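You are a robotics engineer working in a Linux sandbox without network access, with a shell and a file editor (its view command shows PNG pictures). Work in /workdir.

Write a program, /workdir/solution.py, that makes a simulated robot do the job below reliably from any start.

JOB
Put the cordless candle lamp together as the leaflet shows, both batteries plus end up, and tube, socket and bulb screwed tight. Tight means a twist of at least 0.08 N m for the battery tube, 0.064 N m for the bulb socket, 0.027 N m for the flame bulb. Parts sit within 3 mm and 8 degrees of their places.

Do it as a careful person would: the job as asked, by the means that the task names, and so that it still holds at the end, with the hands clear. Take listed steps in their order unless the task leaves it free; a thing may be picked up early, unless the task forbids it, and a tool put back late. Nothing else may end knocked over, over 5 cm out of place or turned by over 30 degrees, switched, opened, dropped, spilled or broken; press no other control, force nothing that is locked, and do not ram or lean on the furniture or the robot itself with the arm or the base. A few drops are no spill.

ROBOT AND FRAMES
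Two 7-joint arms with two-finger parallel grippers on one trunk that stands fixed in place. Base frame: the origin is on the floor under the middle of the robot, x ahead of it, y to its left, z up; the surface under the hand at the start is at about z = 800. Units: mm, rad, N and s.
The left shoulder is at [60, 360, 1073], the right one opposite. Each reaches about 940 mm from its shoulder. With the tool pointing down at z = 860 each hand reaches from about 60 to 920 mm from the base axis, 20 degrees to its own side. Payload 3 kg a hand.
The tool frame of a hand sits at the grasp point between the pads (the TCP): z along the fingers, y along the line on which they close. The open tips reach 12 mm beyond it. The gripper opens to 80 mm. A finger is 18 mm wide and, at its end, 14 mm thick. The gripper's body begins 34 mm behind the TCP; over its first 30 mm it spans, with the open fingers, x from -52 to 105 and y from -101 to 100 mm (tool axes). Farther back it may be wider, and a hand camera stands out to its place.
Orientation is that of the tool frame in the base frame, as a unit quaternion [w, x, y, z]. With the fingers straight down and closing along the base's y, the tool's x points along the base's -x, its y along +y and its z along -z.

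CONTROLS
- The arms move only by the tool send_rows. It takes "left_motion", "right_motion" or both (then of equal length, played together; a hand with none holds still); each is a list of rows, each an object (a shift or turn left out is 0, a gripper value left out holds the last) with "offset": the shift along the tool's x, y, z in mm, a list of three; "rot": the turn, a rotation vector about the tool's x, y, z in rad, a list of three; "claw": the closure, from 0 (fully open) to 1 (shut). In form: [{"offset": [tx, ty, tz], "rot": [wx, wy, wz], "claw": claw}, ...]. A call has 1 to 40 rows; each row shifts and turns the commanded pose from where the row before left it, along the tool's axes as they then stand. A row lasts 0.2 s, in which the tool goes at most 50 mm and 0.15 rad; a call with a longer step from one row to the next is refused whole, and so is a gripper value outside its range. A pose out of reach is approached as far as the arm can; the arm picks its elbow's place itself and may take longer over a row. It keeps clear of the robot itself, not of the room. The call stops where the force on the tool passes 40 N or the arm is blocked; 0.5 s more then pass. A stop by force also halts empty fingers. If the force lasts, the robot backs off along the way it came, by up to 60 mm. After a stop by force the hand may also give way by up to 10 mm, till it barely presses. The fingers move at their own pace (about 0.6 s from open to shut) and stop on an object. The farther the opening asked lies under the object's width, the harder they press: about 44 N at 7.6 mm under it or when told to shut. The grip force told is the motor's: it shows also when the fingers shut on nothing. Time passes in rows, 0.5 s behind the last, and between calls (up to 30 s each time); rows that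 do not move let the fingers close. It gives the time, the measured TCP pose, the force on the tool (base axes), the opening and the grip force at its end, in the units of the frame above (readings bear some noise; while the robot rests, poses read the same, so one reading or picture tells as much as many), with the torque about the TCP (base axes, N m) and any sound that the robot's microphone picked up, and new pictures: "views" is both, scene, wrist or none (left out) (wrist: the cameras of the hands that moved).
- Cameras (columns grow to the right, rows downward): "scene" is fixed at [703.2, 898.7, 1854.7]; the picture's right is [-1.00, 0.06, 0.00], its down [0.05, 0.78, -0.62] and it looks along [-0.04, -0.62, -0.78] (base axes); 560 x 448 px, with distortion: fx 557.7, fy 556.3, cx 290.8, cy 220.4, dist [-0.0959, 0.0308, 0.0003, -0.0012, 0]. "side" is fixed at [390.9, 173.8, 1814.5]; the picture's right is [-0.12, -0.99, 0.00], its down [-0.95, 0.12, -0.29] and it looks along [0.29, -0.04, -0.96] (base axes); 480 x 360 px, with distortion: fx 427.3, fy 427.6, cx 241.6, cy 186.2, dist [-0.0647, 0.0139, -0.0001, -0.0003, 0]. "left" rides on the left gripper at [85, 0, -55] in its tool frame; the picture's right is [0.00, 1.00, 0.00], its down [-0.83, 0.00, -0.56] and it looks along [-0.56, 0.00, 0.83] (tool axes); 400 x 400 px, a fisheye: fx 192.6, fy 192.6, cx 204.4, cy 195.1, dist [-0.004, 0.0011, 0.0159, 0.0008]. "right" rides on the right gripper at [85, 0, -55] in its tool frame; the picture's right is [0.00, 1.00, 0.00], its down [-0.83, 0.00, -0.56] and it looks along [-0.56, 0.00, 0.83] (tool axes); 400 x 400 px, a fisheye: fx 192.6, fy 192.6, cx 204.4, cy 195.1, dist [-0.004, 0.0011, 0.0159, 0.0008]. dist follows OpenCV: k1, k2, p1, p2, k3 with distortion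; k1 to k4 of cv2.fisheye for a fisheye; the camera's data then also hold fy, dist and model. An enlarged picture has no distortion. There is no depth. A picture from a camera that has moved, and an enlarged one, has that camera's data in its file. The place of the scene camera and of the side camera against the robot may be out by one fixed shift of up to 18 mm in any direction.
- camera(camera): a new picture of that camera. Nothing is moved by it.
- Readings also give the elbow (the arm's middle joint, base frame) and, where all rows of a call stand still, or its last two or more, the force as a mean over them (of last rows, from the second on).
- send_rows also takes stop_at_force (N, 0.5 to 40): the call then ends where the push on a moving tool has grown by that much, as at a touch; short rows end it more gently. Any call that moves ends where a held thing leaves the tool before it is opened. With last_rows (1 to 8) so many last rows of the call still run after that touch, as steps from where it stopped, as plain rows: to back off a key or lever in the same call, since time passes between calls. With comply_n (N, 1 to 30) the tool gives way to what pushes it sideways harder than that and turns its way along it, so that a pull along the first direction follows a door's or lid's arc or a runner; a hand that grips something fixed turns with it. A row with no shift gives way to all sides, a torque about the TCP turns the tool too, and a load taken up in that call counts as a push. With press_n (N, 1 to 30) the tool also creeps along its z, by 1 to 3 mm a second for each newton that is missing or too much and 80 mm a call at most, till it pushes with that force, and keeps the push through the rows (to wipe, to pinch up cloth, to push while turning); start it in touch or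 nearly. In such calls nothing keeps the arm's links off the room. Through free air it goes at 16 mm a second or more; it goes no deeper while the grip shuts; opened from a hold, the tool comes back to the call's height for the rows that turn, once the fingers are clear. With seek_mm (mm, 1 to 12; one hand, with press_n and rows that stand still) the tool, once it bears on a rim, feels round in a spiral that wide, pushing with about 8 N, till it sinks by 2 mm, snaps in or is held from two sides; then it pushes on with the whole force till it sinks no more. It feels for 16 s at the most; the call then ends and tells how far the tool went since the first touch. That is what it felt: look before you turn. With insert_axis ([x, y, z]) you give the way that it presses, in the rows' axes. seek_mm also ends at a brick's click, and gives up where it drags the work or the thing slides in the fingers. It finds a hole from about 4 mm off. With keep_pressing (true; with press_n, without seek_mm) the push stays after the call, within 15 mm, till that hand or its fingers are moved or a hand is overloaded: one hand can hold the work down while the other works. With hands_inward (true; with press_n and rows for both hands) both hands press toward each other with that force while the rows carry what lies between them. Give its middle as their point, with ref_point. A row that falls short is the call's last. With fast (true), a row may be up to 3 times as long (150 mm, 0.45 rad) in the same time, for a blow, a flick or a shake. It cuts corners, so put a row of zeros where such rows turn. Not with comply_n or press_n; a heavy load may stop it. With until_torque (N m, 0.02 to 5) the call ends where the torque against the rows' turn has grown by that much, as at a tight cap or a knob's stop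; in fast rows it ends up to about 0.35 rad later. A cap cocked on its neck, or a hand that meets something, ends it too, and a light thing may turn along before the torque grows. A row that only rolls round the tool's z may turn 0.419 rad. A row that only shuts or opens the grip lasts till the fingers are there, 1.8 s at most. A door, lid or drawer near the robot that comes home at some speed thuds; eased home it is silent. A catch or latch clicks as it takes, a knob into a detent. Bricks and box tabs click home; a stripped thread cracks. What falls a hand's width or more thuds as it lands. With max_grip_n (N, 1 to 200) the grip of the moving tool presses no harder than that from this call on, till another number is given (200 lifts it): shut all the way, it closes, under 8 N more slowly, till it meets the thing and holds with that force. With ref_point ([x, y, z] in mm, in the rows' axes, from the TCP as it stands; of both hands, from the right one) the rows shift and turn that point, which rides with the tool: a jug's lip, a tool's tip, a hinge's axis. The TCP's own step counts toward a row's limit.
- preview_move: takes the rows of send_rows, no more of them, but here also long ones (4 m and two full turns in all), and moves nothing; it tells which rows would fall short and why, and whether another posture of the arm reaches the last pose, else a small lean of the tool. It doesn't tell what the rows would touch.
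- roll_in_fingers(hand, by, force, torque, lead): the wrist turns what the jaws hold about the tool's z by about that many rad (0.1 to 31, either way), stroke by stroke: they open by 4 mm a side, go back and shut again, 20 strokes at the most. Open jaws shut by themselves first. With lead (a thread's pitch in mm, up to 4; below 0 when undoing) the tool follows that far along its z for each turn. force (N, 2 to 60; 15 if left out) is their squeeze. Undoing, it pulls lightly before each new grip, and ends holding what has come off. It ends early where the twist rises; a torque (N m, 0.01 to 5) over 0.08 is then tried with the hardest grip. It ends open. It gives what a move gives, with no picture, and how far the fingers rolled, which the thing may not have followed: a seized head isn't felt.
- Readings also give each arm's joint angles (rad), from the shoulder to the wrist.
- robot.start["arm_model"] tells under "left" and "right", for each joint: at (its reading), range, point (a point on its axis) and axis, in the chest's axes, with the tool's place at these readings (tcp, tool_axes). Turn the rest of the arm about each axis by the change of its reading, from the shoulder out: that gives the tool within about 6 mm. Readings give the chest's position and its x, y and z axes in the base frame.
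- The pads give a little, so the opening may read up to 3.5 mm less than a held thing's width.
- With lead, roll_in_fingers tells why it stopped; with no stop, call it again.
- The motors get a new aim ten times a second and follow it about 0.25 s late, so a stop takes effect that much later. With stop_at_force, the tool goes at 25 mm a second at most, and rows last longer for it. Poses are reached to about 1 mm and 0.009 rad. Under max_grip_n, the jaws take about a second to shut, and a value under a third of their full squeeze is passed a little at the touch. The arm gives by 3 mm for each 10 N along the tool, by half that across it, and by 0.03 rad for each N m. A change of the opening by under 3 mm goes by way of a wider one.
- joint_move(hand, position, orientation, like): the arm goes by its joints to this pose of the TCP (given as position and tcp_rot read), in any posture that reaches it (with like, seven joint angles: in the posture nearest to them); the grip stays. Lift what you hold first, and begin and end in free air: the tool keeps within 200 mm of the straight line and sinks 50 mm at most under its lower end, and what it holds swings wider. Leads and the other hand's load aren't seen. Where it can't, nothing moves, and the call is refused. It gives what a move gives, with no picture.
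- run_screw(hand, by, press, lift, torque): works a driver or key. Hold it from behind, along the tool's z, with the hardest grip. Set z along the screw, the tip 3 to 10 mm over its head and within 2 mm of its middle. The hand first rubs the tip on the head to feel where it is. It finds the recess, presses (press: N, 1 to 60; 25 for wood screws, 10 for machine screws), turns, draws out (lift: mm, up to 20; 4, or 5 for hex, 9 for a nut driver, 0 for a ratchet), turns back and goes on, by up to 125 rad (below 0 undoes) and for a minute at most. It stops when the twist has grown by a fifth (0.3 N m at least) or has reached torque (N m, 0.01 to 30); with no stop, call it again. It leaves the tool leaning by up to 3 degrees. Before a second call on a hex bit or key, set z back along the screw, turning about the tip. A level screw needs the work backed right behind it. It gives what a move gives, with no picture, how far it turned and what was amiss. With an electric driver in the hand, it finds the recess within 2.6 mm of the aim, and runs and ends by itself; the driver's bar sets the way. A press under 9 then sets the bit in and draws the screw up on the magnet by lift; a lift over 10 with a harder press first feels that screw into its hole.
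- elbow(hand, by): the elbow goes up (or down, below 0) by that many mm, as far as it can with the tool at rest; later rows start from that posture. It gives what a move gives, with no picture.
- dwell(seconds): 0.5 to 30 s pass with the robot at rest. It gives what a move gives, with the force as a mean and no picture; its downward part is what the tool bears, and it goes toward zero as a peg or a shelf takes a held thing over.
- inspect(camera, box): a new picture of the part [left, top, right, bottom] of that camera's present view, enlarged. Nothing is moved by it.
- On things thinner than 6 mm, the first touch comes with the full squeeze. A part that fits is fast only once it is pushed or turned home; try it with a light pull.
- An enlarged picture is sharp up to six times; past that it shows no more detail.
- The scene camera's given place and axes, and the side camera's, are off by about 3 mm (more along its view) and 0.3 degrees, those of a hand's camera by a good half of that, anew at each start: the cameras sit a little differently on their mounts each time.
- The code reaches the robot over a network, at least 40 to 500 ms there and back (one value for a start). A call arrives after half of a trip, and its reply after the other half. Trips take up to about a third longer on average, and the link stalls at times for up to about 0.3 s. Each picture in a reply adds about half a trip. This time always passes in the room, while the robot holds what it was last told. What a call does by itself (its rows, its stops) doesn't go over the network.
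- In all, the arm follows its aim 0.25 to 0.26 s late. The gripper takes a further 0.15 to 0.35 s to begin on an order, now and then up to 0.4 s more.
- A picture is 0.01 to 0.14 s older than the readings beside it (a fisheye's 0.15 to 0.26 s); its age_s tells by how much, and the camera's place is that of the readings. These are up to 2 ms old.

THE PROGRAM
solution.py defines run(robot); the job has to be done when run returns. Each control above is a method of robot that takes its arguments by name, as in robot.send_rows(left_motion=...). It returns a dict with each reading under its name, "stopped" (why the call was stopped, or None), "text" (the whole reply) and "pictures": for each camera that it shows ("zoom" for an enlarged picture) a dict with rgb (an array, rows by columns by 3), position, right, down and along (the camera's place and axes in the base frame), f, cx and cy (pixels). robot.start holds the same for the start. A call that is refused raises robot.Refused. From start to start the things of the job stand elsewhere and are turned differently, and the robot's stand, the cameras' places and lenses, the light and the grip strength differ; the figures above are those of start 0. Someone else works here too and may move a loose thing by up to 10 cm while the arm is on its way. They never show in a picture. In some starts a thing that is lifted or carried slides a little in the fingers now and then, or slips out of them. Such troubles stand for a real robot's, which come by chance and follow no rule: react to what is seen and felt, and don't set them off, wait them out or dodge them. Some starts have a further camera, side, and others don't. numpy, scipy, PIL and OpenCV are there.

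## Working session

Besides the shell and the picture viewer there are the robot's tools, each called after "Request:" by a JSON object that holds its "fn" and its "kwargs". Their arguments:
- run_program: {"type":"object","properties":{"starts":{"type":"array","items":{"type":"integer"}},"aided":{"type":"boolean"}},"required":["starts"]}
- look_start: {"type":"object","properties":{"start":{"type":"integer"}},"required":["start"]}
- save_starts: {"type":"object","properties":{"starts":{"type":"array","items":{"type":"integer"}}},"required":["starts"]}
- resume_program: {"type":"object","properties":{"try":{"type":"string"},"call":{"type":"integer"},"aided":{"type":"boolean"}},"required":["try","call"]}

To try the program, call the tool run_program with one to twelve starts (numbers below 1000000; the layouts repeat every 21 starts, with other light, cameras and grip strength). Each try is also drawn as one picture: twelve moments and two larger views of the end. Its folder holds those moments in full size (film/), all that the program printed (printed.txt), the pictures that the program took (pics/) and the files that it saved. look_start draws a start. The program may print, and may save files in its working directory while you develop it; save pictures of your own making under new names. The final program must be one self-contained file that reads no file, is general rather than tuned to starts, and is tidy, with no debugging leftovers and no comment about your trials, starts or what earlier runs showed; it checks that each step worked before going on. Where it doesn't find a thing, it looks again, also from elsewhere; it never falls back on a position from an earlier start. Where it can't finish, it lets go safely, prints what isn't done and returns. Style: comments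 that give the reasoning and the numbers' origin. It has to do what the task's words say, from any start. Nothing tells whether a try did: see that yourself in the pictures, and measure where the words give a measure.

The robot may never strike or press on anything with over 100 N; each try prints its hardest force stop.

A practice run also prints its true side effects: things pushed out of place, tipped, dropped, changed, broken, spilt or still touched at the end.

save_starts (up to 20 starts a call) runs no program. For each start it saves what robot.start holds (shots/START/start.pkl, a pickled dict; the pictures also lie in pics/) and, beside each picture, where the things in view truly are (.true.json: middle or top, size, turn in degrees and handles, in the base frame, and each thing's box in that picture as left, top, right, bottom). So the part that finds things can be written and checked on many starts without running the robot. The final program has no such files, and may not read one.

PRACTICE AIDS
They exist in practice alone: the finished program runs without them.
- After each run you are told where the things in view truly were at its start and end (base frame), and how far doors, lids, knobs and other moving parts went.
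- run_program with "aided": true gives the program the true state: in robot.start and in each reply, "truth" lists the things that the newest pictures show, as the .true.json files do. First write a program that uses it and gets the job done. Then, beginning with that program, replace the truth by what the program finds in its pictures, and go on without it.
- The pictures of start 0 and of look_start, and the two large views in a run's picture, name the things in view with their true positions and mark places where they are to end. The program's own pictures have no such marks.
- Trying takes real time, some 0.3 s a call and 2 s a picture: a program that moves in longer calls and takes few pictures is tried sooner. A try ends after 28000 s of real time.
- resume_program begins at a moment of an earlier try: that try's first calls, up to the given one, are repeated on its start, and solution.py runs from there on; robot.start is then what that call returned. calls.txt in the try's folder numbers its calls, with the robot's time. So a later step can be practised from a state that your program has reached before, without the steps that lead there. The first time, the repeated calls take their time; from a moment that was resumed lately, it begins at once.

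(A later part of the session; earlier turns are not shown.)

```bash
cd /workdir; cat src/4_plan.py
```

```text
# ---------------------------------------------------------------------------------------------
# Choosing grips and places
# ---------------------------------------------------------------------------------------------
# Costs are counted in degrees of the tool's lean. A part gripped from straight above lies in the
# pads' grooves, where its place is known best; a lean brings parts beyond that into reach, and
# lets a lying part be turned upright.

TILTS = np.radians([0, -10, 10, -20, 20, 25, -30, 30, -40, 40, -45, -50, 50, -60])
SKEWS = np.radians([0, 30, 55, 90])     # the shutting fingers turn a lying part, or take it by its ends
STEEP = (-1.27, 0.92)       # tilts from which the camera still sees well how a part stands
STEEPEST = (-1.4, 1.0)      # allows for a part that swings in the fingers
PLAY = 20.0                 # the fingers open this much wider than the part
GAP = 15.0                  # kept over a part or the lamp while looking at it
SECOND_GRIP = 25.0          # cost of letting go of a part on the lamp and gripping it anew to screw it
DETOUR = 120.0              # cost of setting a part down elsewhere first
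FOOT_MOVE = 30.0
HOPELESS = 900.0


@dataclass(frozen=True)
class Choice:
    """A pose for an arm. For a grip also the fingers' opening, the part, and how that is to be set
    down, if not on the lamp."""
    cost: float = np.inf
    arm: Arm = None
    pose: np.ndarray = None
    opening: float = None
    part: Part = None
    target: Part = None

    def dearer(self, cost):
        return replace(self, cost=self.cost + cost)


def cheapest(choices):
    return min(choices, key=lambda choice: choice.cost, default=Choice())


def opening_for(part, skew=0.0):
    """Askew, the part also passes along the fingers' 18 mm."""
    return min((part.kind.width + 18 * np.sin(skew)) / np.cos(skew) + PLAY, FULL_OPEN)


def grip_poses(part, yaws, tilt, height=None):
    """The pads' middle goes to the part's grip height, or as near as the fingers' corners allow:
    they keep 1.2 mm over the table or the foot's dome."""
    poses = poses_for(part.at(height or part.kind.grip), PAD * UP, yaws, tilt)
    floor = TABLE + (17.5 if part.kind is FOOT else 0.0) + 1.2
    poses[..., 2] = np.maximum(poses[..., 2], floor + 12 * np.cos(tilt) + 9.5 * np.abs(np.sin(tilt)))
    return poses


def grips_on(part, reach, tilt, skew):
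    """A standing part can be gripped at any yaw, a lying one at several places along it. Askew, the
    pads' edges must not pass its ends. Those of a short part may also be taken off the pads' middle."""
    if part.on_end:
        return grip_poses(part, reach.yaws(part.base), tilt)
    kind, yaws = part.kind, reach.yaws_along(part, skew)
    if skew < SKEWS[-1]:
        margin = 6 + (9 + kind.width / 2) * np.tan(skew)
        heights = np.linspace(kind.grip, kind.grip - kind.leeway, 1 + 2 * int(np.ceil(kind.leeway / 45)))
        poses = [grip_poses(part, yaws, tilt, height) for height in heights if margin < height < kind.height - margin]
    else:
        poses = [grip_poses(part.shifted(aside * np.cross(UP, part.axis)), yaws, tilt, kind.height / 2)
                 for aside in (0, -6, 6) if kind.height + PLAY < FULL_OPEN]
    return np.reshape(poses, (-1, 6))


def in_fingers(part, pose):
    """The part in the tool frame once the fingers have shut. They bring it to their middle plane,
    and a slim part that is about along them into their grooves."""
    held = part.seen_from(pose[:3], rotation_of(pose))
    if held.axis[2] < -0.9995:
        return Part(part.kind, held.base * (part.kind.width > 30, 0, 1), -UP)
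    if by_ends(held):
        axis = held.axis.round()
        return Part(part.kind, held.middle * (1, 0, 1) - part.kind.height / 2 * axis, axis)
    height, axis = (PAD * UP - held.base) @ held.axis, unit(held.axis * (1, 0, 1))
    return Part(part.kind, held.at(height) * (1, 0, 1) - height * axis, axis)


def hover_over(part, poses):
    """The same poses with the finger tips a gap over the part's top."""
    return raised(poses, part.skin[:, 2].max() + GAP + 12 - poses[..., 2])


def placing_poses(target, held, yaws):
    return poses_for(target.base, held.base, yaws, tilt_of(held, target))


def mount_poses(lamp, held, height, yaws):
    return poses_for(lamp.at(height), held.base, yaws, tilt_of(held))


def lookout_poses(lamp, held, step, yaws):
    """Over the lamp but a little beyond it, so that the held part does not hide its top."""
    camera_side = np.sign(np.cross(held.axis, CAMERA_PLACE - held.base)[1])
    return shifted(mount_poses(lamp, held, step.meets + GAP, yaws), -camera_side * (held.kind.widest + 12) * heading(yaws))


def in_groove(held):
    return held.axis[2] < -0.9999


@dataclass
class Scene:
    """What is known to stand where, and what the arms can do about it."""
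    arms: list
    room: Room
    lamp: Part
    loose: list

    @property
    def parts(self):
        return [self.lamp, *self.loose]

    def having(self, old, new):
        """The scene with a part moved. None for the old one adds a part, for the new one removes it."""
        if old is self.lamp or (new and new.kind is self.lamp.kind):
            return replace(self, lamp=new or old)
        return replace(self, loose=[part for part in (*self.loose, new) if part and part is not old])

    def points(self, *but):
        return np.vstack([self.room.points, *(part.skin for part in self.parts if part not in but)])

    def passable(self, arm, poses):
        """Whether an arm can follow these poses 8 mm clear of everything, or as clear as their ends are."""
        points = self.points(self.lamp if arm.held and arm.held.kind is FOOT else None)
        room = arm.reach.clearance(poses, FULL_OPEN, points, self.room, arm.held)
        return arm.reach.allows(poses, spare=0).all() and room.min() > np.clip(room[[0, -1]].min() - 2, 0, 8)

    def costs(self, arm, poses, before, opening, but=None):
        """How tight each of these poses is, when it is to be reached from one before it. Places are known
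        to about 2 mm, so with under 3 mm of room a detour comes cheaper."""
        costs = np.full(len(poses), np.inf)
        usable = arm.reach.allows(poses) & arm.reach.allows(before) if len(poses) else []
        if np.any(usable):
            points, both = self.points(but), (poses[usable], before[usable])
            room = np.min([arm.reach.clearance(one, opening, points, self.room) for one in both], 0)
            spare = np.min([arm.reach.spare(one) for one in both], 0)
            tightness = 0.25 * np.maximum(20 - room, 0) ** 2 + 60 * np.maximum(4 - room, 0) + np.maximum(20 - spare, 0)
            costs[usable] = np.where(room > 0.5, tightness + np.abs(arm.reach.wind(both[0]) - np.mean(WIND)), np.inf)
        for pose in arm.shunned:
            costs += DETOUR * (np.abs(poses - pose) < (20, 20, 20, 0.15, 0.15, 0.6)).all(1)
        return costs

    def easiest(self, arm, poses, before, opening, but=None):
        costs = self.costs(arm, poses, before, opening, but)
        return cheapest(Choice(cost, arm, pose) for cost, pose in zip(costs, poses))

    def gripping(self, part, then, limit=np.inf):
        """The best grip on a part, counting then(arm, held), the choice that would follow it."""
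        best = Choice()
        for skew, tilt, arm in itertools.product(SKEWS[:1 if part.on_end else None], TILTS, self.arms):
            # With a positive tilt the camera is under the hand and sees the table too flatly.
            effort = np.degrees(abs(tilt) * (1.5 if tilt > 0 else 1.0) + 2 * skew)
            if effort >= min(best.cost, limit):
                continue
            poses, opening = grips_on(part, arm.reach, tilt, skew), opening_for(part, skew)
            costs = self.costs(arm, poses, hover_over(part, poses), opening, part) + effort
            for index in np.argsort(costs)[:1 if part.on_end else None]:
                if costs[index] < min(best.cost, limit):
                    after = then(arm, in_fingers(part, poses[index]))
                    best = cheapest([best, Choice(costs[index] + after.cost, arm, poses[index], opening, part, after.target)])
        return best

    def mounting(self, arm, held, step):
        """The pose with which a held part is let go of or screwed, lowest on the lamp."""
        lowest, tilt = self.lowest(held, step), tilt_of(held)
        if not STEEPEST[0] < tilt < STEEPEST[1] or lowest > step.enters or by_ends(held):
            return Choice()
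        yaws = arm.reach.yaws(self.lamp.base)
        poses = mount_poses(self.lamp, held, lowest, yaws)
        choice = self.easiest(arm, poses, lookout_poses(self.lamp, held, step, yaws), opening_for(held), self.lamp)
        second_grip = step.tight > 0 and not (in_groove(held) and self.serves(arm))
        return choice.dearer(SECOND_GRIP * second_grip + 2 * DETOUR * (not STEEP[0] < tilt < STEEP[1]))

    def lowest(self, held, step):
        """How far down a part can be taken before the hand comes within 2 mm of the lamp."""
        heights = np.arange(step.meets, step.seat - 1, -1.0)
        poses = raised(mount_poses(self.lamp, held, 0.0, 0.0), heights)
        blocked = hand_gaps(poses, held.kind.width, self.lamp.skin) < 2
        return heights[max(blocked.argmax() - 1, 0)] if blocked.any() else step.seat

    def serves(self, arm, margin=0.0):
        """Whether the hand can turn all the way round over the lamp, from the tube's grip up."""
        poses = poses_for(self.lamp.at(135.0), np.zeros(3), arm.reach.yaws(self.lamp.base, 0.4), 0.0)
        return (arm.reach.allows(raised(poses, 80.0), spare=5 + margin).all()
                and arm.reach.clearance(poses, 50, self.room.points, self.room).min() > 5 + margin)

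    @property
    def workable(self):
        """With a margin, since the foot creeps by up to a centimetre while parts are screwed on."""
        return any(self.serves(arm, 12.0) for arm in self.arms)

    def vantage(self, arm, lamp, beside, yaw):
        """An upright pose over the lamp, about at this yaw, with the lamp so far toward the camera."""
        yaws = arm.reach.yaws(lamp.base)
        poses = hover_over(lamp, poses_for(lamp.base, beside * heading(0.0), yaws, 0.0))
        free = arm.reach.allows(poses) & (arm.reach.clearance(poses, 50, self.points(), self.room) > 8)
        return poses[np.argmin(np.abs(yaws - yaw) + 100 * ~free)]

    def setting_down(self, arm, held, target, but=None):
        if not STEEPEST[0] < tilt_of(held, target) < STEEPEST[1]:
            return Choice()
        skew = SKEWS[-1] * by_ends(held)
        yaws = arm.reach.yaws(target.base) if target.upright else arm.reach.yaws_along(target, skew)
        poses = placing_poses(target, held, yaws)
        poses = poses[rotation_of(poses) @ held.axis @ target.axis > 0.9]
        return replace(self.easiest(arm, poses, hover_over(target, poses), opening_for(held, skew), but), target=target)

    def free_places(self, size, near, but=None):
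        """Places on the bare table for a thing of this radius, 45 mm apart and the best first: up to
        80 mm from the other parts and from the front edge counts, and so does being near a point."""
        room = self.room
        places = grid(np.arange(room.front, room.back, 15), np.arange(room.right, room.left, 15), [TABLE])
        places = places[room.holds(places, size + 12)]
        gaps = [np.linalg.norm((places[:, None] - part.skin)[..., :2], axis=-1).min(1)
                for part in self.parts if part is not but]
        gaps = np.min([*gaps, places[:, 0] - room.front], 0) - size
        order = np.argsort(np.linalg.norm(places - near, axis=1) / 8 - np.minimum(gaps, 80))
        places = places[order][gaps[order] > 12]
        while len(places):
            yield places[0]
            places = places[np.linalg.norm(places - places[0], axis=1) > 44]

    def targets(self, arm, part, toppled):
        """Ways to set a part down on its way to the lamp, where the hand gets at it from above. A toppled
        one may also be laid with its upper end toward the shoulder or sideways, as a hand leans at ease.
        So near the table a hand swings through 70 degrees only: a part on its head tips over the last 20."""
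        kind, dip = part.kind, np.radians(20) * (part.axis[2] < -0.2)
        places = self.free_places(max(kind.widest, toppled * kind.height / 2), (part.middle + self.lamp.base) / 2, part)
        for place in itertools.islice((place for place in places if arm.reach.spare(np.pad(place + 120 * UP, (0, 3))) > 25), 10):
            yield standing(kind, *place[:2])
            for way in (np.pi, 1.8, -1.8) if toppled else ():
                yield lying(kind, *place[:2], arm.reach.bearing(place) + way, dip)

    def moving(self, part, targets, rest, limit=np.inf):
        """The best grip with which to set a part down at one of an arm's targets, counting rest(target),
        the cost of what would follow. The first few targets that a grip allows are enough."""
        def then(arm, held):
            options = (self.setting_down(arm, held, target, part) for target in targets[arm])
            options = (option.dearer(rest(option.target)) for option in options if option.cost < limit)
            return cheapest(itertools.islice((option for option in options if option.cost < limit), 4))

        return self.gripping(part, then, limit)

    def bringing(self, part, step, detours=0, limit=np.inf):
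        """The first grip of the best way to bring a part to the lamp. On each detour, the part itself
        or one of its neighbours is set down elsewhere."""
        best = self.gripping(part, lambda arm, held: self.mounting(arm, held, step), limit)
        nearest = sorted(self.loose, key=lambda other: np.linalg.norm(other.middle - part.middle))
        for mover in nearest[:4] if detours else ():
            @cache
            def rest(target):
                if target and not target.upright:       # as it will lie once it is let go
                    target = lying(target.kind, *target.middle[:2], target.bearing)
                return self.having(mover, target).bringing(target if mover is part else part, step, detours - 1, left).cost

            left = min(limit, best.cost) - DETOUR
            if left > 0 and (mover is part or rest(None) < left):
                targets = {arm: list(self.targets(arm, mover, not mover.upright)) for arm in self.arms}
                best = cheapest([best, self.moving(mover, targets, rest, left).dearer(DETOUR)])
        return best

    def fetching(self, step, detours=0):
        """The same for a step, with as few detours as will do; of two batteries, that which is easier."""
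        best = Choice()
        for count in range(detours + 1):
            for part in self.loose if best.cost > (2 * count - 1) * DETOUR else ():
                if part.kind is step.kind:
                    best = cheapest([best, self.bringing(part, step, count, min(best.cost, HOPELESS))])
        return best

    def cost_of_job(self, limit):
        """The cost of all steps with the foot where it is, counted only up to a limit."""
        scene, total = self, max(self.room.front + 90 - self.lamp.base[0], 0) / 3
        for count, step in enumerate(STEPS[1:], 1):
            scene = replace(scene, lamp=replace(self.lamp, kind=built(count)))
            grip = scene.fetching(step)
            part = grip.part or next((part for part in scene.loose if part.kind is step.kind), None)
            if part is not None and grip.cost > DETOUR:
                alone = replace(scene, loose=[part])        # a detour can clear its neighbours away, but not the lamp
                grip = cheapest([grip, alone.gripping(part, lambda arm, held: Choice(DETOUR)), Choice(HOPELESS)])
            total += grip.cost if part else 0.0
            scene = scene.having(part, None)
            if total > limit:
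                break
        return total

    def moving_foot(self):
        """The grip with which to take the foot to a better place to build on, if that pays."""
        least = self.cost_of_job(np.inf) if self.workable else np.inf
        places = self.free_places(FOOT.widest, np.mean([part.base for part in self.parts], 0), self.lamp)
        scenes = (replace(self, lamp=Part(FOOT, place, UP)) for place in places)
        best = None
        for scene in itertools.islice((scene for scene in scenes if scene.workable), 14):
            move = self.moving(self.lamp, dict.fromkeys(self.arms, [scene.lamp]), lambda target: FOOT_MOVE, least)
            cost = move.cost + (scene.cost_of_job(least - move.cost) if move.cost < least else 0.0)
            if cost < least:
                least, best = cost, move
        return best
```

```bash
cd /workdir; cat src/5_job.py
```

```text
# ---------------------------------------------------------------------------------------------
# The job
# ---------------------------------------------------------------------------------------------

# From these places, 60 mm over the leaflet's top edge, the hand cameras see all that the arms
# reach; the two boxes are the halves of the wide picture that look past the fingers.
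LOOKOUTS = {"right": ((730, -330), (710, -90)), "left": ((710, 110), (700, 350))}
LOOKOUT_HEIGHT = 1130.0
LOOKOUT_BOXES = ([55, 45, 235, 225], [175, 45, 355, 225])
PARKED_JOINTS = [-0.3, -0.5, 0.0, 2.4, 0.0, 1.2, -0.3]     # of either arm, parked with its elbow up
GRIP = 30.0
TOUCH = 4.0             # eight times the noise of the force readings
SEATED = 2.5            # the task allows 3 mm; a part's height is seen to half a mm
ATTEMPTS = 12


class Job:
    def __init__(self, robot):
        self.robot = robot
        self.arms = [Arm(robot, side) for side in LOOKOUTS]
        self.scene = None
        self.done = 1           # steps of the leaflet; the first is the foot itself
        self.attempt = 0        # at the present step
        self.offers = 0         # how often the part that was last picked up has been brought to the lamp

    @property
    def holder(self):
        return next((arm for arm in self.arms if arm.held), None)

    def on_lamp(self, step):
        """Whether the step's part has been left on the lamp: it went there and is nowhere else."""
        needed = sum(later.kind is step.kind for later in STEPS[self.done:])
        return self.offers and not self.holder and sum(part.kind is step.kind for part in self.scene.loose) < needed

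    # Getting about

    def above(self, arm, pose, extra=0.0):
        """The pose raised till the hand is 20 mm over the tallest part, wherever that may stand."""
        tallest = max(built(min(self.done + 1, len(STEPS))).height + 5, TUBE.height)
        return raised(pose, max(TABLE + tallest + 20 + extra + lowest_point(pose, arm.held) - pose[2], 0))

    def park(self, arm):
        """Out of the other arm's way and short of the sideboard. There is room to bring the elbow
        back up, which wanders off from move to move till the shoulder meets its stop."""
        goal = np.array([450, -480 * arm.reach.sign, LOOKOUT_HEIGHT, 0, 0, 0])
        if np.linalg.norm((arm.pose - goal)[:3]) > 10:
            self.cross(arm, goal)
        if arm.drift > 0.3:
            arm.take_posture(PARKED_JOINTS)

    def travel(self, arm, goal, **options):
        for other in self.arms:
            if other is not arm or arm.drift > 0.7:
                self.park(other)
        return self.cross(arm, goal, **options)

    def cross(self, arm, goal, **options):
        """Up, across and down. Where the straight way across is barred, try it higher, and by way
        of an upright hand nearer the robot."""
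        for extra, inward in itertools.product((0, 50, 100, 170), (None, 0, 120)):
            corners = [self.above(arm, pose, extra) for pose in (arm.aim, goal)]
            if inward is not None:
                corners.insert(1, shifted(np.mean(corners, 0) * (1, 1, 1, 0, 0, 1), -inward * heading(0.0)))
            legs = [arm.reach.pulled_in(line(*ends)) for ends in itertools.pairwise([arm.aim, *corners, goal])]
            across = np.vstack([legs[0][-1], *legs[1:-1]])
            if self.scene is None or self.scene.passable(arm, across):
                poses = np.vstack(legs)
                if arm.can_follow(poses):
                    return arm.go(poses, **options)
        raise Trouble(f"the {arm.side} arm has no free way to {goal[:3].round()}")

    # Looking

    def survey(self):
        """Find the furniture and all parts that are still to be used. One that is overlooked could be
        run into, so look up to twice more, from other places; so do later attempts."""
        first = 3 * max(self.attempt - 1, 0)
        for count in range(first, first + 3):
            self.look_round((50 * heading(2.4 * count) - 30 * heading(0.0)) * (count > 0))
            if len(self.scene.loose) + bool(self.offers) >= len(STEPS) - self.done:
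                return

    def look_round(self, shift):
        views = []
        for arm in self.arms:
            for x, y in LOOKOUTS[arm.side]:
                goal = shifted(np.array([x, y, LOOKOUT_HEIGHT, 0, -0.06, 0]), shift)
                reply = self.travel(arm, arm.reach.pulled_in(goal, 10), opening=FULL_OPEN, views="wrist")
                if arm.balance is None:
                    arm.calibrate(reply["pictures"][arm.side])
                views += [arm.zoom(box) for box in LOOKOUT_BOXES]
        room = Room(views) if self.scene is None else self.scene.room
        for view in views:
            room.hide_leaflet(view)
        # The part in hand before may be on the lamp by now.
        counts = range(self.done, self.done + 1 + bool(self.offers))
        score, lamp = max((spot([standing(built(count), 0, 0)], views, room, []) for count in counts), key=lambda pair: pair[0])
        if score < SPOTTED:
            raise Trouble("the foot is not to be seen")
        found = [lamp]
        # Large parts first: their brass and grey would otherwise pass for small ones.
        for kind in sorted((step.kind for step in STEPS[self.done:]), key=lambda kind: -kind.height * kind.widest):
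            found += filter(None, [find(kind, views, room, found)])
        self.scene = Scene(self.arms, room, replace(lamp, kind=built(self.done)), found[1:])

    def refresh(self, arm, picture):
        """Check the parts near the hand, and look for any that someone has moved. Tells if one was."""
        before, gone, view = self.scene, [], arm.view(picture)
        before.room.hide_leaflet(view)
        view.hide([arm.holding()] if arm.held else [])
        for part in sorted(before.parts, key=lambda part: np.linalg.norm(part.base - view.eye)):
            score, shown = likeness(part, view)
            if shown > 0.5 and score < SPOTTED and np.linalg.norm((part.base - arm.pose[:3])[:2]) < 200:
                gone.append(part)
            else:
                view.hide([part])
        for part in gone:
            score, found = spot([part], [view], before.room, [other for other in before.parts if other not in gone])
            if score > SPOTTED and np.linalg.norm(found.base - part.base) > 5:
                self.scene = self.scene.having(part, found)
        return self.scene is not before

    def pinpoint(self, arm, part, view=None, above=-np.inf):
        """A part's exact place on the table, from its edges above some z in an enlarged picture. Unless the
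        socket plainly stands (its edges then reach 0.5, else 0.35), all of its ways to rest are tried."""
        view = view or arm.look_at(part.skin)
        others = [other for other in self.scene.parts if apart(other, part)]

        def fitted(guess):
            swing = None if guess.on_end else (UP, guess.kind.height / 2, 0.3)
            return fit(view, guess, np.eye(3)[:2], 8, swing, others, above)

        found, strength = fitted(part)
        if part.kind is SOCKET and not (part.upright and strength > 0.45):
            found, strength = max(map(fitted, socket_rests(*part.middle[:2])), key=lambda pair: pair[1])
        if strength < 0.3 or likeness(found, view)[0] < 0.1:
            raise Trouble(f"the {part.kind.name} is not where it was")
        return found

    def measure_held(self, arm, view):
        """See how the part lies in the fingers now, and tell whether it could be made out. It may have
        slid along itself; that it has swung as well has to show clearly to be believed."""
        tool = view.tool_position, view.tool_rotation
        part, height = arm.held.carried(*tool), (PAD * UP - arm.held.base) @ arm.held.axis
        slid = fit(view, part, [part.axis], 8)
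        swung = fit(view, part, [part.axis], 8, (tool[1][:, 1], height, 0.25))
        part, strength = swung if swung[1] > slid[1] + 0.05 else slid
        if strength > 0.22:
            arm.held = part.seen_from(*tool)
        return strength > 0.22

    def examine(self, step, arm, beside=0.0):
        """Look at the lamp from above, with an arm that can work there; each attempt does so from
        another side. Returns that arm, the picture, and the whole lamp as it should now be."""
        arm = next((other for other in (arm, *self.arms) if other and self.scene.serves(other)), arm or self.arms[0])
        lamp = replace(self.scene.lamp, kind=built(self.done + 1))
        pose = self.scene.vantage(arm, lamp, beside, arm.aim[5] + 0.9 * arm.reach.sign * (self.attempt % 4))
        if np.linalg.norm((pose - arm.aim)[:2]) < 5 and np.linalg.norm(arm.aim[3:5]) < 0.05:
            arm.move(raised(arm.aim, pose[2] - arm.aim[2]))
            arm.move(pose)
        else:
            self.travel(arm, pose, opening=opening_for(step))
        view = arm.look_at(lamp.skin)
        lamp = self.pinpoint(arm, lamp, view)
        self.scene.lamp = replace(lamp, kind=built(self.done))
        return arm, view, lamp

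    def height_on_lamp(self, step, view):
        """The step's part as it sits on the lamp. It cannot be lower than its seat."""
        part = standing(step.kind, *self.scene.lamp.base[:2], step.seat + 6)
        part, strength = fit(view, part, [UP], 7, others=[self.scene.lamp])
        if strength < 0.3:
            raise Trouble(f"the {step.kind.name} is not to be seen on the lamp")
        return part

    # Handling

    def take(self, arm, part, pose):
        """Go down to a part whose place is known exactly, and grip it."""
        ready = raised(hover_over(part, pose), 4 - GAP)
        arm.move(ready)
        if arm.feel(pose, 5 if part.on_end else 2, TOUCH) and arm.pose[2] > pose[2] + 2.5:
            arm.move(ready)
            raise Trouble(f"the fingers met something on the way down to the {part.kind.name}")
        self.close_on(arm, part)

    def close_on(self, arm, part):
        before = arm.opening
        arm.shut(GRIP)
        held, opening = in_fingers(part, arm.pose), arm.opening
        if not -4 < opening - (part.kind.height if by_ends(held) else part.kind.width) < 2:
            arm.open(before)
            raise Trouble(f"the fingers shut to {opening:.0f} mm on the {part.kind.name}")
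        arm.held = held

    def pick_up(self, choice):
        """Pick a part up as chosen, unless the view from over it shows things otherwise than they seemed."""
        arm, part = choice.arm, choice.part
        hover = hover_over(part, choice.pose)
        arm.shunned.append(choice.pose)         # till it has worked
        reply = self.travel(arm, arm.reach.pulled_in(self.above(arm, hover)), opening=choice.opening, views="wrist")
        if not self.refresh(arm, reply["pictures"][arm.side]):
            arm.move(hover)
            found = self.pinpoint(arm, part)
            if found.axis @ part.axis > 0.85:
                local = part.seen_from(choice.pose[:3], rotation_of(choice.pose)).base
                yaw = choice.pose[5] + np.cross(part.axis, found.axis)[2]
                self.take(arm, found, poses_for(found.base, local, yaw, choice.pose[3:5] @ -heading(yaw + np.pi / 2)[:2]))
                found, self.offers = None, 0
            self.scene = self.scene.having(part, found)
        arm.shunned.pop()

    def set_down(self, arm, target):
        """Put the held part on the table, and see how it is there."""
        choice = self.scene.setting_down(arm, arm.held, target, self.scene.lamp if target.kind is FOOT else None)
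        if choice.cost == np.inf:
            return self.put_aside(arm)
        self.travel(arm, raised(choice.pose, 30.0))
        seen = target.upright and self.measure_held(arm, arm.look_at(arm.holding().skin))
        pose = placing_poses(target, arm.held, choice.pose[5])
        arm.move(raised(pose, 5.0 if seen else 15.0))
        if not arm.feel(raised(pose, -8.0), 1.0, TOUCH):
            raise Trouble(f"the {target.kind.name} did not meet the table")
        arm.open(arm.opening + PLAY)
        arm.move(hover_over(target, arm.aim))
        self.scene = self.scene.having(None, self.pinpoint(arm, target))

    def put_aside(self, arm):
        part = self.scene.lamp if arm.held.kind is FOOT else arm.holding()
        best = cheapest(self.scene.setting_down(arm, arm.held, target, part).dearer(DETOUR * (not target.upright))
                        for target in self.scene.targets(arm, part, part.kind.topples and not in_groove(arm.held)))
        if best.cost == np.inf:
            raise Trouble(f"there is no place to set the {part.kind.name} down")
        self.set_down(arm, best.target)

    def place_foot(self):
        """Move the foot, if that lets the arms get at the lamp and the parts better."""
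        while not self.holder and (choice := self.scene.moving_foot()):
            self.pick_up(choice)
        if self.holder:
            self.set_down(self.holder, choice.target)

    def fetch(self, step):
        """Pick up the step's part in a way in which it can go onto the lamp."""
        for _ in range(6):
            if not any(part.kind is step.kind for part in self.scene.loose):
                raise Trouble(f"no {step.kind.name} is to be seen")
            choice = self.scene.fetching(step, detours=2)
            if choice.cost == np.inf:
                break
            self.pick_up(choice)
            if self.holder and choice.target is None:
                return
            if self.holder:
                self.set_down(self.holder, choice.target)
        raise Trouble(f"there is no way to bring the {step.kind.name} to the lamp")

    def aim_at_lamp(self, arm, step):
        """Bring the held part over the lamp and see both in one picture. Returns the hand's yaw."""
        for _ in range(4):
            choice = self.scene.mounting(arm, arm.held, step)
            if choice.cost == np.inf:
                raise Trouble(f"the {step.kind.name} cannot be set on the lamp as it is held")
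            lamp, tilt, yaw = self.scene.lamp, tilt_of(arm.held), choice.pose[5]
            self.travel(arm, lookout_poses(lamp, arm.held, step, yaw))
            # The lamp's top tells its place best, unless the camera is about level with it.
            top = TABLE + (lamp.kind.height - 45) * (tilt < 0.55)
            view = arm.look_at(np.vstack([arm.holding().skin, lamp.skin[lamp.skin[:, 2] > top]]))
            if not self.measure_held(arm, view):
                raise Trouble(f"the {step.kind.name} is not to be made out in the fingers")
            if abs(tilt_of(arm.held) - tilt) < 0.07 and self.scene.lowest(arm.held, step) <= step.enters:
                view.hide([arm.holding()])
                try:
                    self.scene.lamp = self.pinpoint(arm, lamp, view, top)
                    return yaw
                except Trouble:
                    if not self.refresh(arm, self.robot.camera(camera=arm.side)["pictures"][arm.side]):
                        raise
        raise Trouble(f"the {step.kind.name} keeps moving in the fingers")

    def insert(self, arm, step):
        """Lower the held part onto the lamp till it bears, or as far as the hand can go."""
        self.offers += 1
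        yaw = self.aim_at_lamp(arm, step)
        lamp, held = self.scene.lamp, arm.held

        def at(height):
            return mount_poses(lamp, held, height, yaw)

        def height():
            return arm.holding().base[2] - TABLE

        arm.move(at(step.meets + 8))
        arm.move(at(step.meets + 3))
        lowest = self.scene.lowest(held, step)
        if arm.feel(at(step.enters - 2), 1.5, TOUCH) and height() > step.enters:
            arm.seek(-held.axis)
            if height() > step.enters:
                arm.move(raised(arm.pose, GAP))
                raise Trouble(f"the {step.kind.name} does not go on")
        elif not step.tight or height() < step.enters - 1.5:
            arm.feel(raised(arm.aim, lowest - (lowest == step.seat) * 3 - height()), 4, TOUCH)
        self.scene.lamp = standing(lamp.kind, *arm.holding().base[:2])
        if not (step.tight and in_groove(held) and self.scene.serves(arm)):
            part = arm.holding()
            arm.open(opening_for(part))
            arm.move(arm.reach.pulled_in(hover_over(part, arm.aim)))

    def take_on_lamp(self, step, arm):
        """Grip the step's part from straight above where it sits on the lamp."""
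        arm, view, _ = self.examine(step, arm)
        part = self.height_on_lamp(step, view)
        pose = grip_poses(part, arm.reach.yaws(part.base).max(), 0.0)
        if hand_gaps(pose[None], part.kind.width, self.scene.lamp.skin) < 1:
            raise Trouble(f"the fingers do not reach the {step.kind.name} on the lamp")
        arm.move(hover_over(part, pose), opening=opening_for(part))
        self.take(arm, part, pose)
        return arm

    def screw(self, arm, step):
        """Screw the part that is held on the lamp tight, stroke by stroke, and let go of it."""
        scene, kind = self.scene, step.kind
        yaws = arm.reach.yaws(scene.lamp.base)
        # The press holds the foot on the table against the twist: 0.02 N m for each N. The twist
        # exceeds what is asked by three times the noise of its readings.
        press, twist = 120 * step.tight + 3, step.tight + 0.07
        for stroke in range(8):     # the threads have three turns, which take five strokes
            if stroke:
                arm.roll(yaws.max())
                arm.move(grip_poses(part, yaws.max(), 0.0))
                self.close_on(arm, part)
            try:
                # A quick stroke also feels the foot's inertia, so a slow one has the last word.
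                tight = (arm.roll(yaws.min(), press=press, torque=twist)
                         and arm.roll(max(arm.aim[5] - 0.8, yaws.min() - 0.2), 0.08, press, twist))
                if np.linalg.norm((arm.pose[:3] - scene.lamp.base)[:2]) > 2:
                    scene.lamp = standing(scene.lamp.kind, *arm.pose[:2])
                part = standing(kind, *scene.lamp.base[:2], max(arm.holding().base[2] - TABLE, step.seat))
            finally:
                arm.open(opening_for(step))
            if tight:
                return
        raise Trouble(f"the {kind.name} does not get tight")

    def confirm(self, step, arm):
        """See that the step's part sits at its height. A battery shows from straight over the tube."""
        arm, view, lamp = self.examine(step, arm, CAMERA_PLACE[0] * (step.kind is BATTERY))
        if step.kind is BATTERY:
            view = arm.look_at(lamp.circle(lamp.kind.height, 10), 3)
            seated = cap_strength(view, standing(BATTERY, *lamp.base[:2], step.seat + 1)) > 0.4
        else:
            seated = likeness(lamp, view)[0] > 0.5 and self.height_on_lamp(step, view).base[2] < TABLE + step.seat + SEATED
        if not seated:
            raise Trouble(f"the {step.kind.name} does not sit as it should")
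        self.scene.lamp = lamp

    def add(self, step):
        """One step of the leaflet, from wherever an earlier attempt at it has left things."""
        if self.done == 1 and not self.holder and not self.offers and not any(map(self.scene.serves, self.arms)):
            self.place_foot()
        if self.on_lamp(step) and not step.tight and self.attempt % 3 == 0:
            self.take_on_lamp(step, None)       # two looks have found it amiss: set it on anew
        elif not self.holder and not self.on_lamp(step):
            self.fetch(step)
        arm = self.holder
        if arm:
            self.insert(arm, step)
        if step.tight:
            arm = self.holder or self.take_on_lamp(step, arm)
            self.screw(arm, step)
        self.confirm(step, arm)
        self.done, self.offers = self.done + 1, 0

    def persist(self, action, *arguments):
        """Try an action till it works. After a mishap a part in hand is offered to the lamp once
        more; otherwise it is put aside, and everything is looked at anew."""
        for self.attempt in range(ATTEMPTS):
            try:
                if self.holder and self.offers != 1:
                    self.put_aside(self.holder)
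                if not self.holder and (self.attempt or self.scene is None):
                    self.survey()
                return action(*arguments)
            except (Trouble, self.robot.Refused) as trouble:
                print(f"Step {self.done + 1}, attempt {self.attempt + 1}: {trouble}.")
        raise Trouble("too many attempts")

    def withdraw(self):
        """Let go of what is still held, on the table, and take the hands away."""
        for arm in sorted(self.arms, key=lambda arm: -arm.pose[0]):
            for attempt in range(4):
                with suppress(Trouble, self.robot.Refused):
                    if arm.held and attempt < 2:
                        self.put_aside(arm)
                    elif arm.held:      # no free place is in reach: lower it till it bears
                        arm.feel(raised(arm.aim, TABLE - arm.aim[2]), 4, TOUCH)
                        arm.open(arm.opening + PLAY)
                    self.park(arm)
                    break


def run(robot):
    job = Job(robot)
    with suppress(Trouble):
        job.persist(job.place_foot)
        for step in STEPS[1:]:
            job.persist(job.add, step)
    job.withdraw()
    missing = ", ".join(step.kind.name for step in STEPS[job.done:])
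    print(f"Not done: {missing}." if missing else "The lamp is together.")
```

```bash
cd /workdir; cat dev/debug.py dev/drop.py dev/sab.py; cat tmp/sum.py; cat tmp/lib.py; cat tmp/sub.py; cat tmp/t_berry.py; cat tmp/t_fs.py
```

```text
# ---- development only ----
import pickle, time, traceback, os
np.set_printoptions(precision=1, suppress=True, linewidth=220)
LOG = open('log.txt', 'w'); S = dict(calls=0, clock=0, truth=None, n=0, views=0)
def log(*a): print(f"{S['calls']:3d} {S['clock']:5.0f}", *a, file=LOG, flush=True)
TRUE_NAME = {'foot': 'weighted lamp foot', 'lamp': 'weighted lamp foot'}
def swivel(r,k):
    w,x,y,z=r[k+'_tcp_rot']; t=Rotation.from_quat([x,y,z,w]).as_matrix()[:,2]; sh=np.array([60,360 if k=='left' else -360,1073.]); e=np.array(r[k+'_elbow'])
    fl=np.array(r[k+'_position'])-207*t; wr=fl-88*square_to(fl-e,t); a=unit(wr-sh); up=square_to(UP,a); return np.arctan2((e-sh)@np.cross(up,a),(e-sh)@up)
class Spy:
    def __init__(s, robot): s.r = robot; s.start = robot.start; s.Refused = robot.Refused
    def __getattr__(s, name):
        def call(**kw):
            S['calls'] += 1
            try: r = getattr(s.r, name)(**kw)
            except s.r.Refused as e: log('REFUSED', name, e); raise
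            S['clock'] = r.get('clock', S['clock'])
            if r.get('truth'): S['truth'] = r['truth']
            if name == 'send_rows':
                k = 'left' if 'left_motion' in kw else 'right'
                extra = [l[:170] for l in r['text'].split('\n') if not l.startswith(('left_', 'right_', 'chest', 'clock', 'truth')) and 'joints allow' not in l and 'so far' not in l and l.strip()]
                log(f"  . {k[0]} n={len(kw[k+'_motion'])}", {a: b for a, b in kw.items() if 'motion' not in a and a != 'insert_axis'} or '', np.array(r[k+'_position']), 'F', np.array(r[k+'_force']), f"Tz {r[k+'_ft_torque'][2]:.2f} w {r[k+'_grip_width']} j {' '.join(f'{a:.2f}' for a in r[k+'_joint angles'])} sw {swivel(r,k):.2f}", extra or '')
            elif name == 'joint_move':
                k = kw['hand']; log('  . JOINT', k, np.array(r[k+'_position']), f"j {' '.join(f'{a:.2f}' for a in r[k+'_joint angles'])}", [l[:170] for l in r['text'].split('\n') if not l.startswith(('left_', 'right_', 'chest', 'clock', 'truth')) and l.strip()])
            elif name == 'preview_move' and 'every row is' not in r['text']: log('  . preview', r['text'][:200])
            return r
        return call
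def error(part):
    T = [t for t in S['truth'] or [] if t['name'] == TRUE_NAME.get(part.kind.name, part.kind.name)]
    if not T: return ''
    mid = part.at(20.0) if part.kind.name == 'lamp' else part.middle
    t = min(T, key=lambda t: np.linalg.norm(mid - t['centre']))
    return f"err {mid - t['centre']} tilt {np.degrees(np.arccos(min(part.axis[2], 1))):.0f}/{t['tilt']}"
def keep(view):
    if not hasattr(view, 'id'):
        S['views'] += 1; view.id = S['views']
        state = {k: v for k, v in view.__dict__.items() if k not in ('rgb', 'slopes', 'colours')}
        pickle.dump(dict(view=state, truth=S['truth'], balance=S.get('balance', {}).get(id(view))), open(f'v{view.id:03d}.pkl', 'wb'))
    return view.id
_view = Arm.view
def view(self, picture):
    v = _view(self, picture); v.balance = self.balance; keep(v); return v
Arm.view = view
def spy_fit(f):
    def g(view, part, *a, **k):
        found, strength = f(view, part, *a, **k); S['n'] += 1
        local = found.seen_from(view.tool_position, view.tool_rotation)
        like = likeness(found, view)
        log(f"#{S['n']} v{keep(view)} fit{len(a[0])}{'s' if len(a) > 2 and a[2] else ''} {part.kind.name} moved {found.base - part.base} s={strength:.2f} like={like[0]:.2f}/{like[1]:.2f}", error(found), f"local {local.base} {np.degrees(tilt_of(local)):.1f}")
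        cv2.imwrite(f"f{S['n']:03d}.jpg", overlay(view, [found], 1, f"{S['n']} {f.__name__} {strength:.2f}"), [1, 93])
        pickle.dump(dict(f=f.__name__, view=view.id, open=np.packbits(view.open), part=flat(part), found=flat(found), args=[[flat(p) if isinstance(p, Part) else p for p in x] if isinstance(x, list) else x for x in a]), open(f"f{S['n']:03d}.pkl", 'wb'))
        return found, strength
    return g
def flat(p): return (p.kind.name if p.kind.name != 'lamp' else [built(n) is p.kind for n in range(1, 9)].index(True) + 1, p.base, p.axis) if p else None
def unflat(t): return t and Part(built(t[0]) if isinstance(t[0], int) else {s.kind.name: s.kind for s in STEPS}[t[0]], t[1], t[2])
fit = spy_fit(fit)
_nub = cap_strength
def cap_strength(view, battery):
    s = _nub(view, battery); S['n'] += 1; log(f"#{S['n']} v{keep(view)} cap {battery.base} {s:.2f} other level {_nub(view, battery.shifted(UP * (50 if battery.base[2] < 870 else -50))):.2f}"); return s
_spot = spot
def spot(models, views, *a, **k):
    score, part = _spot(models, views, *a, **k)
    log(f'spot {models[0].kind.name} in v{views[0].id}+{len(views)-1} {score:.2f}', *((part.base, part.axis.round(2).tolist(), error(part)) if part else ())); return score, part
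def trace(name):
    f = getattr(Job, name)
    def g(self, *a, **k):
        log('>', name, *[x.side if isinstance(x, Arm) else x.kind.name if isinstance(x, (Step, Part)) else np.round(x, 2).tolist() if isinstance(x, np.ndarray) else f'{x.arm.side} {x.part.kind.name} cost {x.cost:.0f} {np.round(x.pose, 2).tolist()} -> {flat(x.target)}' if isinstance(x, Choice) else '' for x in a])
        if name in ('add', 'fetch'):
            sc = self.scene
            pickle.dump(dict(done=self.done, room=sc.room.__dict__, lamp=flat(sc.lamp), loose=[flat(p) for p in sc.loose], arms=[{k: flat(v) if k == 'held' else v for k, v in x.__dict__.items() if k not in ('robot', 'reach')} | dict(shoulder=x.reach.shoulder) for x in self.arms]), open(f"state_{S['calls']}.pkl", 'wb'))
        try: return f(self, *a, **k)
        except Trouble as e: log('! trouble in', name, e); raise
    setattr(Job, name, g)
for name in ('survey', 'pick_up', 'take_on_lamp', 'put_aside', 'set_down', 'place_foot', 'fetch', 'insert', 'screw', 'confirm', 'add', 'withdraw'): trace(name)
_run = run
def run(robot):
    t0 = time.time()
    try: _run(Spy(robot))
    except Exception: log(traceback.format_exc()); print('CRASH', traceback.format_exc().splitlines()[-1])
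    log('END'); print(f"robot time {S['clock']:.0f} s, calls {S['calls']}, real {time.time() - t0:.0f} s")
# ---- practice only: let go of a part in mid-carry, as a slip would ----
_send = Arm.send; _insert = Job.insert; D = dict(armed=False, done=set(), rng=None)
def insert(self, arm, step):
    if D['rng'] is None: D['rng'] = np.random.default_rng(int(1e3 * abs(self.robot.start['pictures']['left']['rgb'].mean())) + SEED)
    if not D['done']: D['steps'] = D.get('steps') or set(D['rng'].choice(STEPS_TO_DROP, 1).tolist())
    D['armed'] = self.done in D['steps'] and self.done not in D['done']; D['done'].add(self.done)
    return _insert(self, arm, step)
def send(self, rows, **options):
    if D['armed'] and self.held is not None and len(rows) > 12:
        D['armed'] = False; k = int(D['rng'].integers(6, len(rows) - 2)); rows = [dict(r) for r in rows[:k + 3]]
        rows[k]['claw'] = 1 - min(self.opening + 12, 80) / 80
        log('SABOTAGE drop', self.held.kind.name, k, len(rows))
        self.robot.send_rows(**{f'{self.side}_motion': rows})
        return _send(self, [{'claw': 1.0}])
    return _send(self, rows, **options)
Arm.send, Job.insert = send, insert

# ---- development only: let parts topple, to practise the recovery ----
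ENDS = True
SAB = dict(steps=STEPS_TO_DROP, rng=None, did=set())
_insert = Job.insert
def insert(self, arm, step):
    if SAB['rng'] is None: SAB['rng'] = np.random.default_rng(int(abs(self.robot.start['left_position'][0] * 1000 + self.robot.start['right_position'][1] * 10)) + SEED)
    rng = SAB['rng']
    if self.done in SAB['steps'] and self.done not in SAB['did']:
        SAB['did'].add(self.done)
        log('SABOTAGE', step.kind.name)
        arm.go(arm.reach.pulled_in(line(arm.aim, raised(arm.aim, 8 if step.kind is not SOCKET else 30))))
        for _ in range(60):
            goal = arm.aim.copy(); a = rng.uniform(0, 6.3); goal[3:5] += (0.42 if step.kind is not SOCKET else 0.7) * np.array([np.cos(a), np.sin(a)])
            goal[:3] += arm.holding(arm.aim).base - arm.holding(goal).base
            if arm.holding(goal).axis[2] < 0.93 and abs(arm.holding(goal).axis[0]) > 0.3 and self.scene.passable(arm, line(arm.aim, goal)) and arm.can_follow(line(arm.aim, goal)): arm.move(goal); break
        arm.open(70)
        r = self.robot.dwell(seconds=2)
        arm.go(arm.reach.pulled_in(line(arm.aim, raised(arm.aim, 50))))
        r = self.robot.camera(camera='scene')
        log('TRUTH', [(t['name'], t['centre'], t['tilt']) for t in r['truth'] if t['name'] == step.kind.name])
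        if ENDS and step.kind in (BATTERY, BULB):
            self.survey(); sc = self.scene
            for part in [p for p in sc.loose if not p.upright and p.kind is step.kind]:
                keep_ = SKEWS.copy(); SKEWS[:] = np.pi / 2
                c = sc.moving(part, {a: list(sc.targets(a, part, True)) for a in self.arms}, lambda t: 0.0); SKEWS[:] = keep_
                if c.cost < np.inf:
                    self.pick_up(c)
                    if self.holder: self.set_down(self.holder, c.target)
        raise Trouble('dropped on purpose')
    return _insert(self, arm, step)
Job.insert = insert
import sys,glob,re
for d in sorted(glob.glob('/workdir/runs/'+sys.argv[1])):
    L=open(d+'/log.txt').read().splitlines(); out=[]
    for i,l in enumerate(L):
        if 'trouble in' in l and (i+1==len(L) or 'trouble in' not in L[i+1]): out.append(l[:3].strip()+':'+l.split('trouble in ')[1][:70])
        if 'seek_mm' in l: out.append(l[:3].strip()+':seek'+(re.findall(r'touch: (\[.*?\])',l) or [''])[0])
        if 'left the tool' in l: out.append(l[:3].strip()+':SLIP'+re.findall(r'(\[.*?\]) F',l)[0]+re.findall(r'row \d+',l)[0]+'/'+re.findall(r'n=(\d+)',l)[0])
        if 'heard' in l: out.append(l[:3].strip()+':'+re.findall(r'heard[^\'"]*',l)[0][:30])
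        if 'preview' in l or 'REFUSED' in l: out.append(l[:3].strip()+':'+l[12:130])
        m=re.search(r'fit1s? (.*?) moved \[(.*?)\]',l)
        if m and abs(float(m[2].split()[2]))>2.5 and 'fit2 lamp' not in L[i-1] and 'fit1' not in L[i-1]: out.append(l[:3].strip()+f':slid {m[1]} {m[2].split()[2]}')
        if re.search(r' spot .*\+0 ',l): out.append(l[:3].strip()+':'+l[10:70])
    print(d.split('/')[-1],L[-1][:9],' | '.join(out)[:int(sys.argv[2]) if len(sys.argv)>2 else 700])
import glob,pickle,time,sys,os
exec(''.join(open(f).read() for f in sorted(glob.glob('/workdir/src/[0-9]*.py'))+['/workdir/dev/show.py']))
np.set_printoptions(precision=1,suppress=True,linewidth=200)
sys.path.insert(0,'/workdir/tmp'); from tile import tile
def rundir(p): return sorted(glob.glob('/workdir/runs/'+p))[-1]
def unflat(t): return t and Part(built(t[0]) if isinstance(t[0], int) else {s.kind.name: s.kind for s in STEPS}[t[0]], t[1], t[2])
def load_view(d,n):
    D=pickle.load(open(f'{d}/v{n:03d}.pkl','rb')); v=View.__new__(View); v.__dict__.update(D['view'])
    v.rgb=v.picture['rgb'].astype(np.float32); v.slopes={}; v.colours=v.classify(v.balance); v.truth=D['truth']; return v
def load_fit(d,n):
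    F=pickle.load(open(f'{d}/f{n:03d}.pkl','rb')); v=load_view(d,F['view'])
    v.open=np.unpackbits(F['open']).reshape(v.open.shape)
    return v,unflat(F['part']),unflat(F['found']),[[unflat(p) if isinstance(p,tuple) else p for p in x] if isinstance(x,list) else x for x in F['args']]
TRUE_NAME = {'foot': 'weighted lamp foot', 'lamp': 'weighted lamp foot'}
def true_of(v,part):
    T=[t for t in v.truth or [] if t['name']==TRUE_NAME.get(part.kind.name,part.kind.name)]
    mid=part.at(20.0) if part.kind.name=='lamp' else part.middle
    return min(T,key=lambda t:np.linalg.norm(mid-t['centre']),default=None),mid
def crop(v,im,pts,scale,size=400,margin=8):
    u=(v.project(pts)+.5)*scale; c=(u.min(0)+u.max(0))/2; h=np.ptp(u,axis=0).max()/2+margin*scale
    M=np.array([[size/2/h,0,-(c[0]-h)*size/2/h],[0,size/2/h,-(c[1]-h)*size/2/h]])
    return cv2.warpAffine(im,M,(size,size),flags=cv2.INTER_CUBIC)
class FR: start=pickle.load(open('/workdir/shots/3/start.pkl','rb'))
def load_state(d,call):
    S=pickle.load(open(f'{d}/state_{call}.pkl','rb')); job=Job(FR); job.done=S['done']
    room=Room.__new__(Room); room.__dict__.update(S['room'])
    for arm,a in zip(job.arms,S['arms']):
        a=dict(a); arm.reach.shoulder=a.pop('shoulder'); a['held']=unflat(a['held']); arm.__dict__.update(a); arm.can_follow=lambda p:True
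    job.scene=Scene(job.arms,room,unflat(S['lamp']),[unflat(p) for p in S['loose']]); return job
def sub(p,*pairs):
    s=open('/workdir/'+p).read()
    for a,b in pairs:
        assert s.count(a)==1,(p,a,s.count(a))
        s=s.replace(a,b)
    open('/workdir/'+p,'w').write(s)
exec(open('/workdir/tmp/lib.py').read())
import re
R=[]
for d in sorted(glob.glob('/workdir/runs/0[23]*')):
    try: L=open(d+'/log.txt').read()
    except: continue
    for m in re.finditer(r'#(\d+) v(\d+) fit2 holly ring.* s=([\d.]+).*tilt \d+/(\d+)',L):
        if float(m[3])<0.3: continue
        try: v,p,f,a=load_fit(d,int(m[1]))
        except Exception as e: continue
        pts=np.vstack([f.circle(15,r,90) for r in (17,19,21,23)])
        R.append((v.read(v.colours==RED,pts).mean(),d[-12:],m[1],m[4]))
R.sort(); print(len(R)); print(*[f'{r[0]:.3f} {r[1]} {r[2]} {r[3]}' for r in R[:7]+R[-2:]],sep='\n')
exec(open('/workdir/tmp/lib.py').read())
import re
for run in sys.argv[1:]:
    d=rundir(run); L=open(d+'/log.txt').read(); vs=sorted({int(x) for x in re.findall(r'in v(\d+)\+7',L)})
    st=sorted(int(f.split('_')[-1][:-4]) for f in glob.glob(d+'/state_*')); sc=load_state(d,st[-1]).scene; out=[]
    for v0 in vs[1:]:
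        views=[load_view(d,v0+k) for k in range(8)]
        for v in views: sc.room.hide_leaflet(v)
        s,p=spot([lying(SOCKET,0,0,a) for a in np.arange(16)*np.pi/8],views,sc.room,[sc.lamp]+[p for p in sc.loose if p.kind is not SOCKET])
        out.append(f'{s:.2f}'+(str(p.middle[:2].round()) if s>.3 else ''))
    print(run,sc.room.front,*out,flush=True)
```

```bash
cd /workdir; cat tmp/lg.sh; ls runs | tail -12; grep -n "SABOTAGE\|trouble\|> survey\|> fetch\|> add" runs/037_start158/log.txt | cut -c1-150 | head -40; sed -n 128,142p runs/037_start158/calls.txt | cut -c1-150
```

```text
#!/bin/sh
# lg.sh run from to [width] [kind]: the log between two calls without the surveys' chatter; of many fits in a call only the best
awk -v a=$2 -v b=$3 '$1>=a && $1<=b' /workdir/runs/$1/log.txt | grep -vE "preview|JOINT|\[ *[0-9. -]* 11[23][0-9.]* *\] F|> (add|fetch)|trouble in (add|fetch)" | awk -v k="$5" '!/ spot /||(k!="" && index($0,k))' | awk '/fit2s? bulb socket/{match($0,/ s=[0-9.]+/); s=substr($0,RSTART+3,4)+0; if(!h||s>bs){bs=s;b=$0}; h=1; next} {if(h)print b; h=0; print} END{if(h)print b}' | sed -E "s/ j (-?[0-9.]+ ){7}sw/ sw/; s/'//g; s/  +/ /g; s/Tz -?[0-9.]+ //; s/ sw -?[0-9.]+//; s/stopped in row ([0-9]+) \([a-z]+ hand\): the force on the tool changed by as much as was asked/touch \1/" | cut -c1-${4:-170}
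036_start132
036_start135
036_start137
036_start138
037_start151
037_start152
037_start153
037_start154
037_start155
037_start156
037_start157
037_start158
1:  0     0 > survey
17: 20    23 > add battery tube
18: 20    23 > fetch battery tube
70: 66   143 > add battery
71: 66   143 > fetch battery
94: 86   175 > add battery
95: 86   175 > fetch battery
118:106   205 > add candle sleeve
119:106   205 > fetch candle sleeve
143:125   240 > add holly ring
144:125   240 > fetch holly ring
153:133   252 SABOTAGE drop holly ring 14 17
156:135   258 ! trouble in insert the holly ring left the fingers
157:135   258 ! trouble in add the holly ring left the fingers
158:135   258 > survey
170:154   280 > add holly ring
176:159   310 ! trouble in confirm the holly ring is not to be seen on the lamp
177:159   310 ! trouble in add the holly ring is not to be seen on the lamp
178:159   310 > survey
189:177   331 > add holly ring
190:177   331 > fetch holly ring
214:196   387 > add bulb socket
215:196   387 > fetch bulb socket
263:239   476 > add flame bulb
264:239   476 > fetch flame bulb
128 246.8 s send_rows
129 246.9 s inspect
130 248.4 s send_rows
131 250.0 s send_rows
132 251.6 s send_rows
133 251.8 s preview_move
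134 255.7 s send_rows
135 258.1 s send_rows
136 258.2 s preview_move
137 262.9 s send_rows
138 263.0 s inspect
139 263.1 s inspect
140 263.3 s preview_move
141 266.4 s send_rows
142 266.5 s inspect
```

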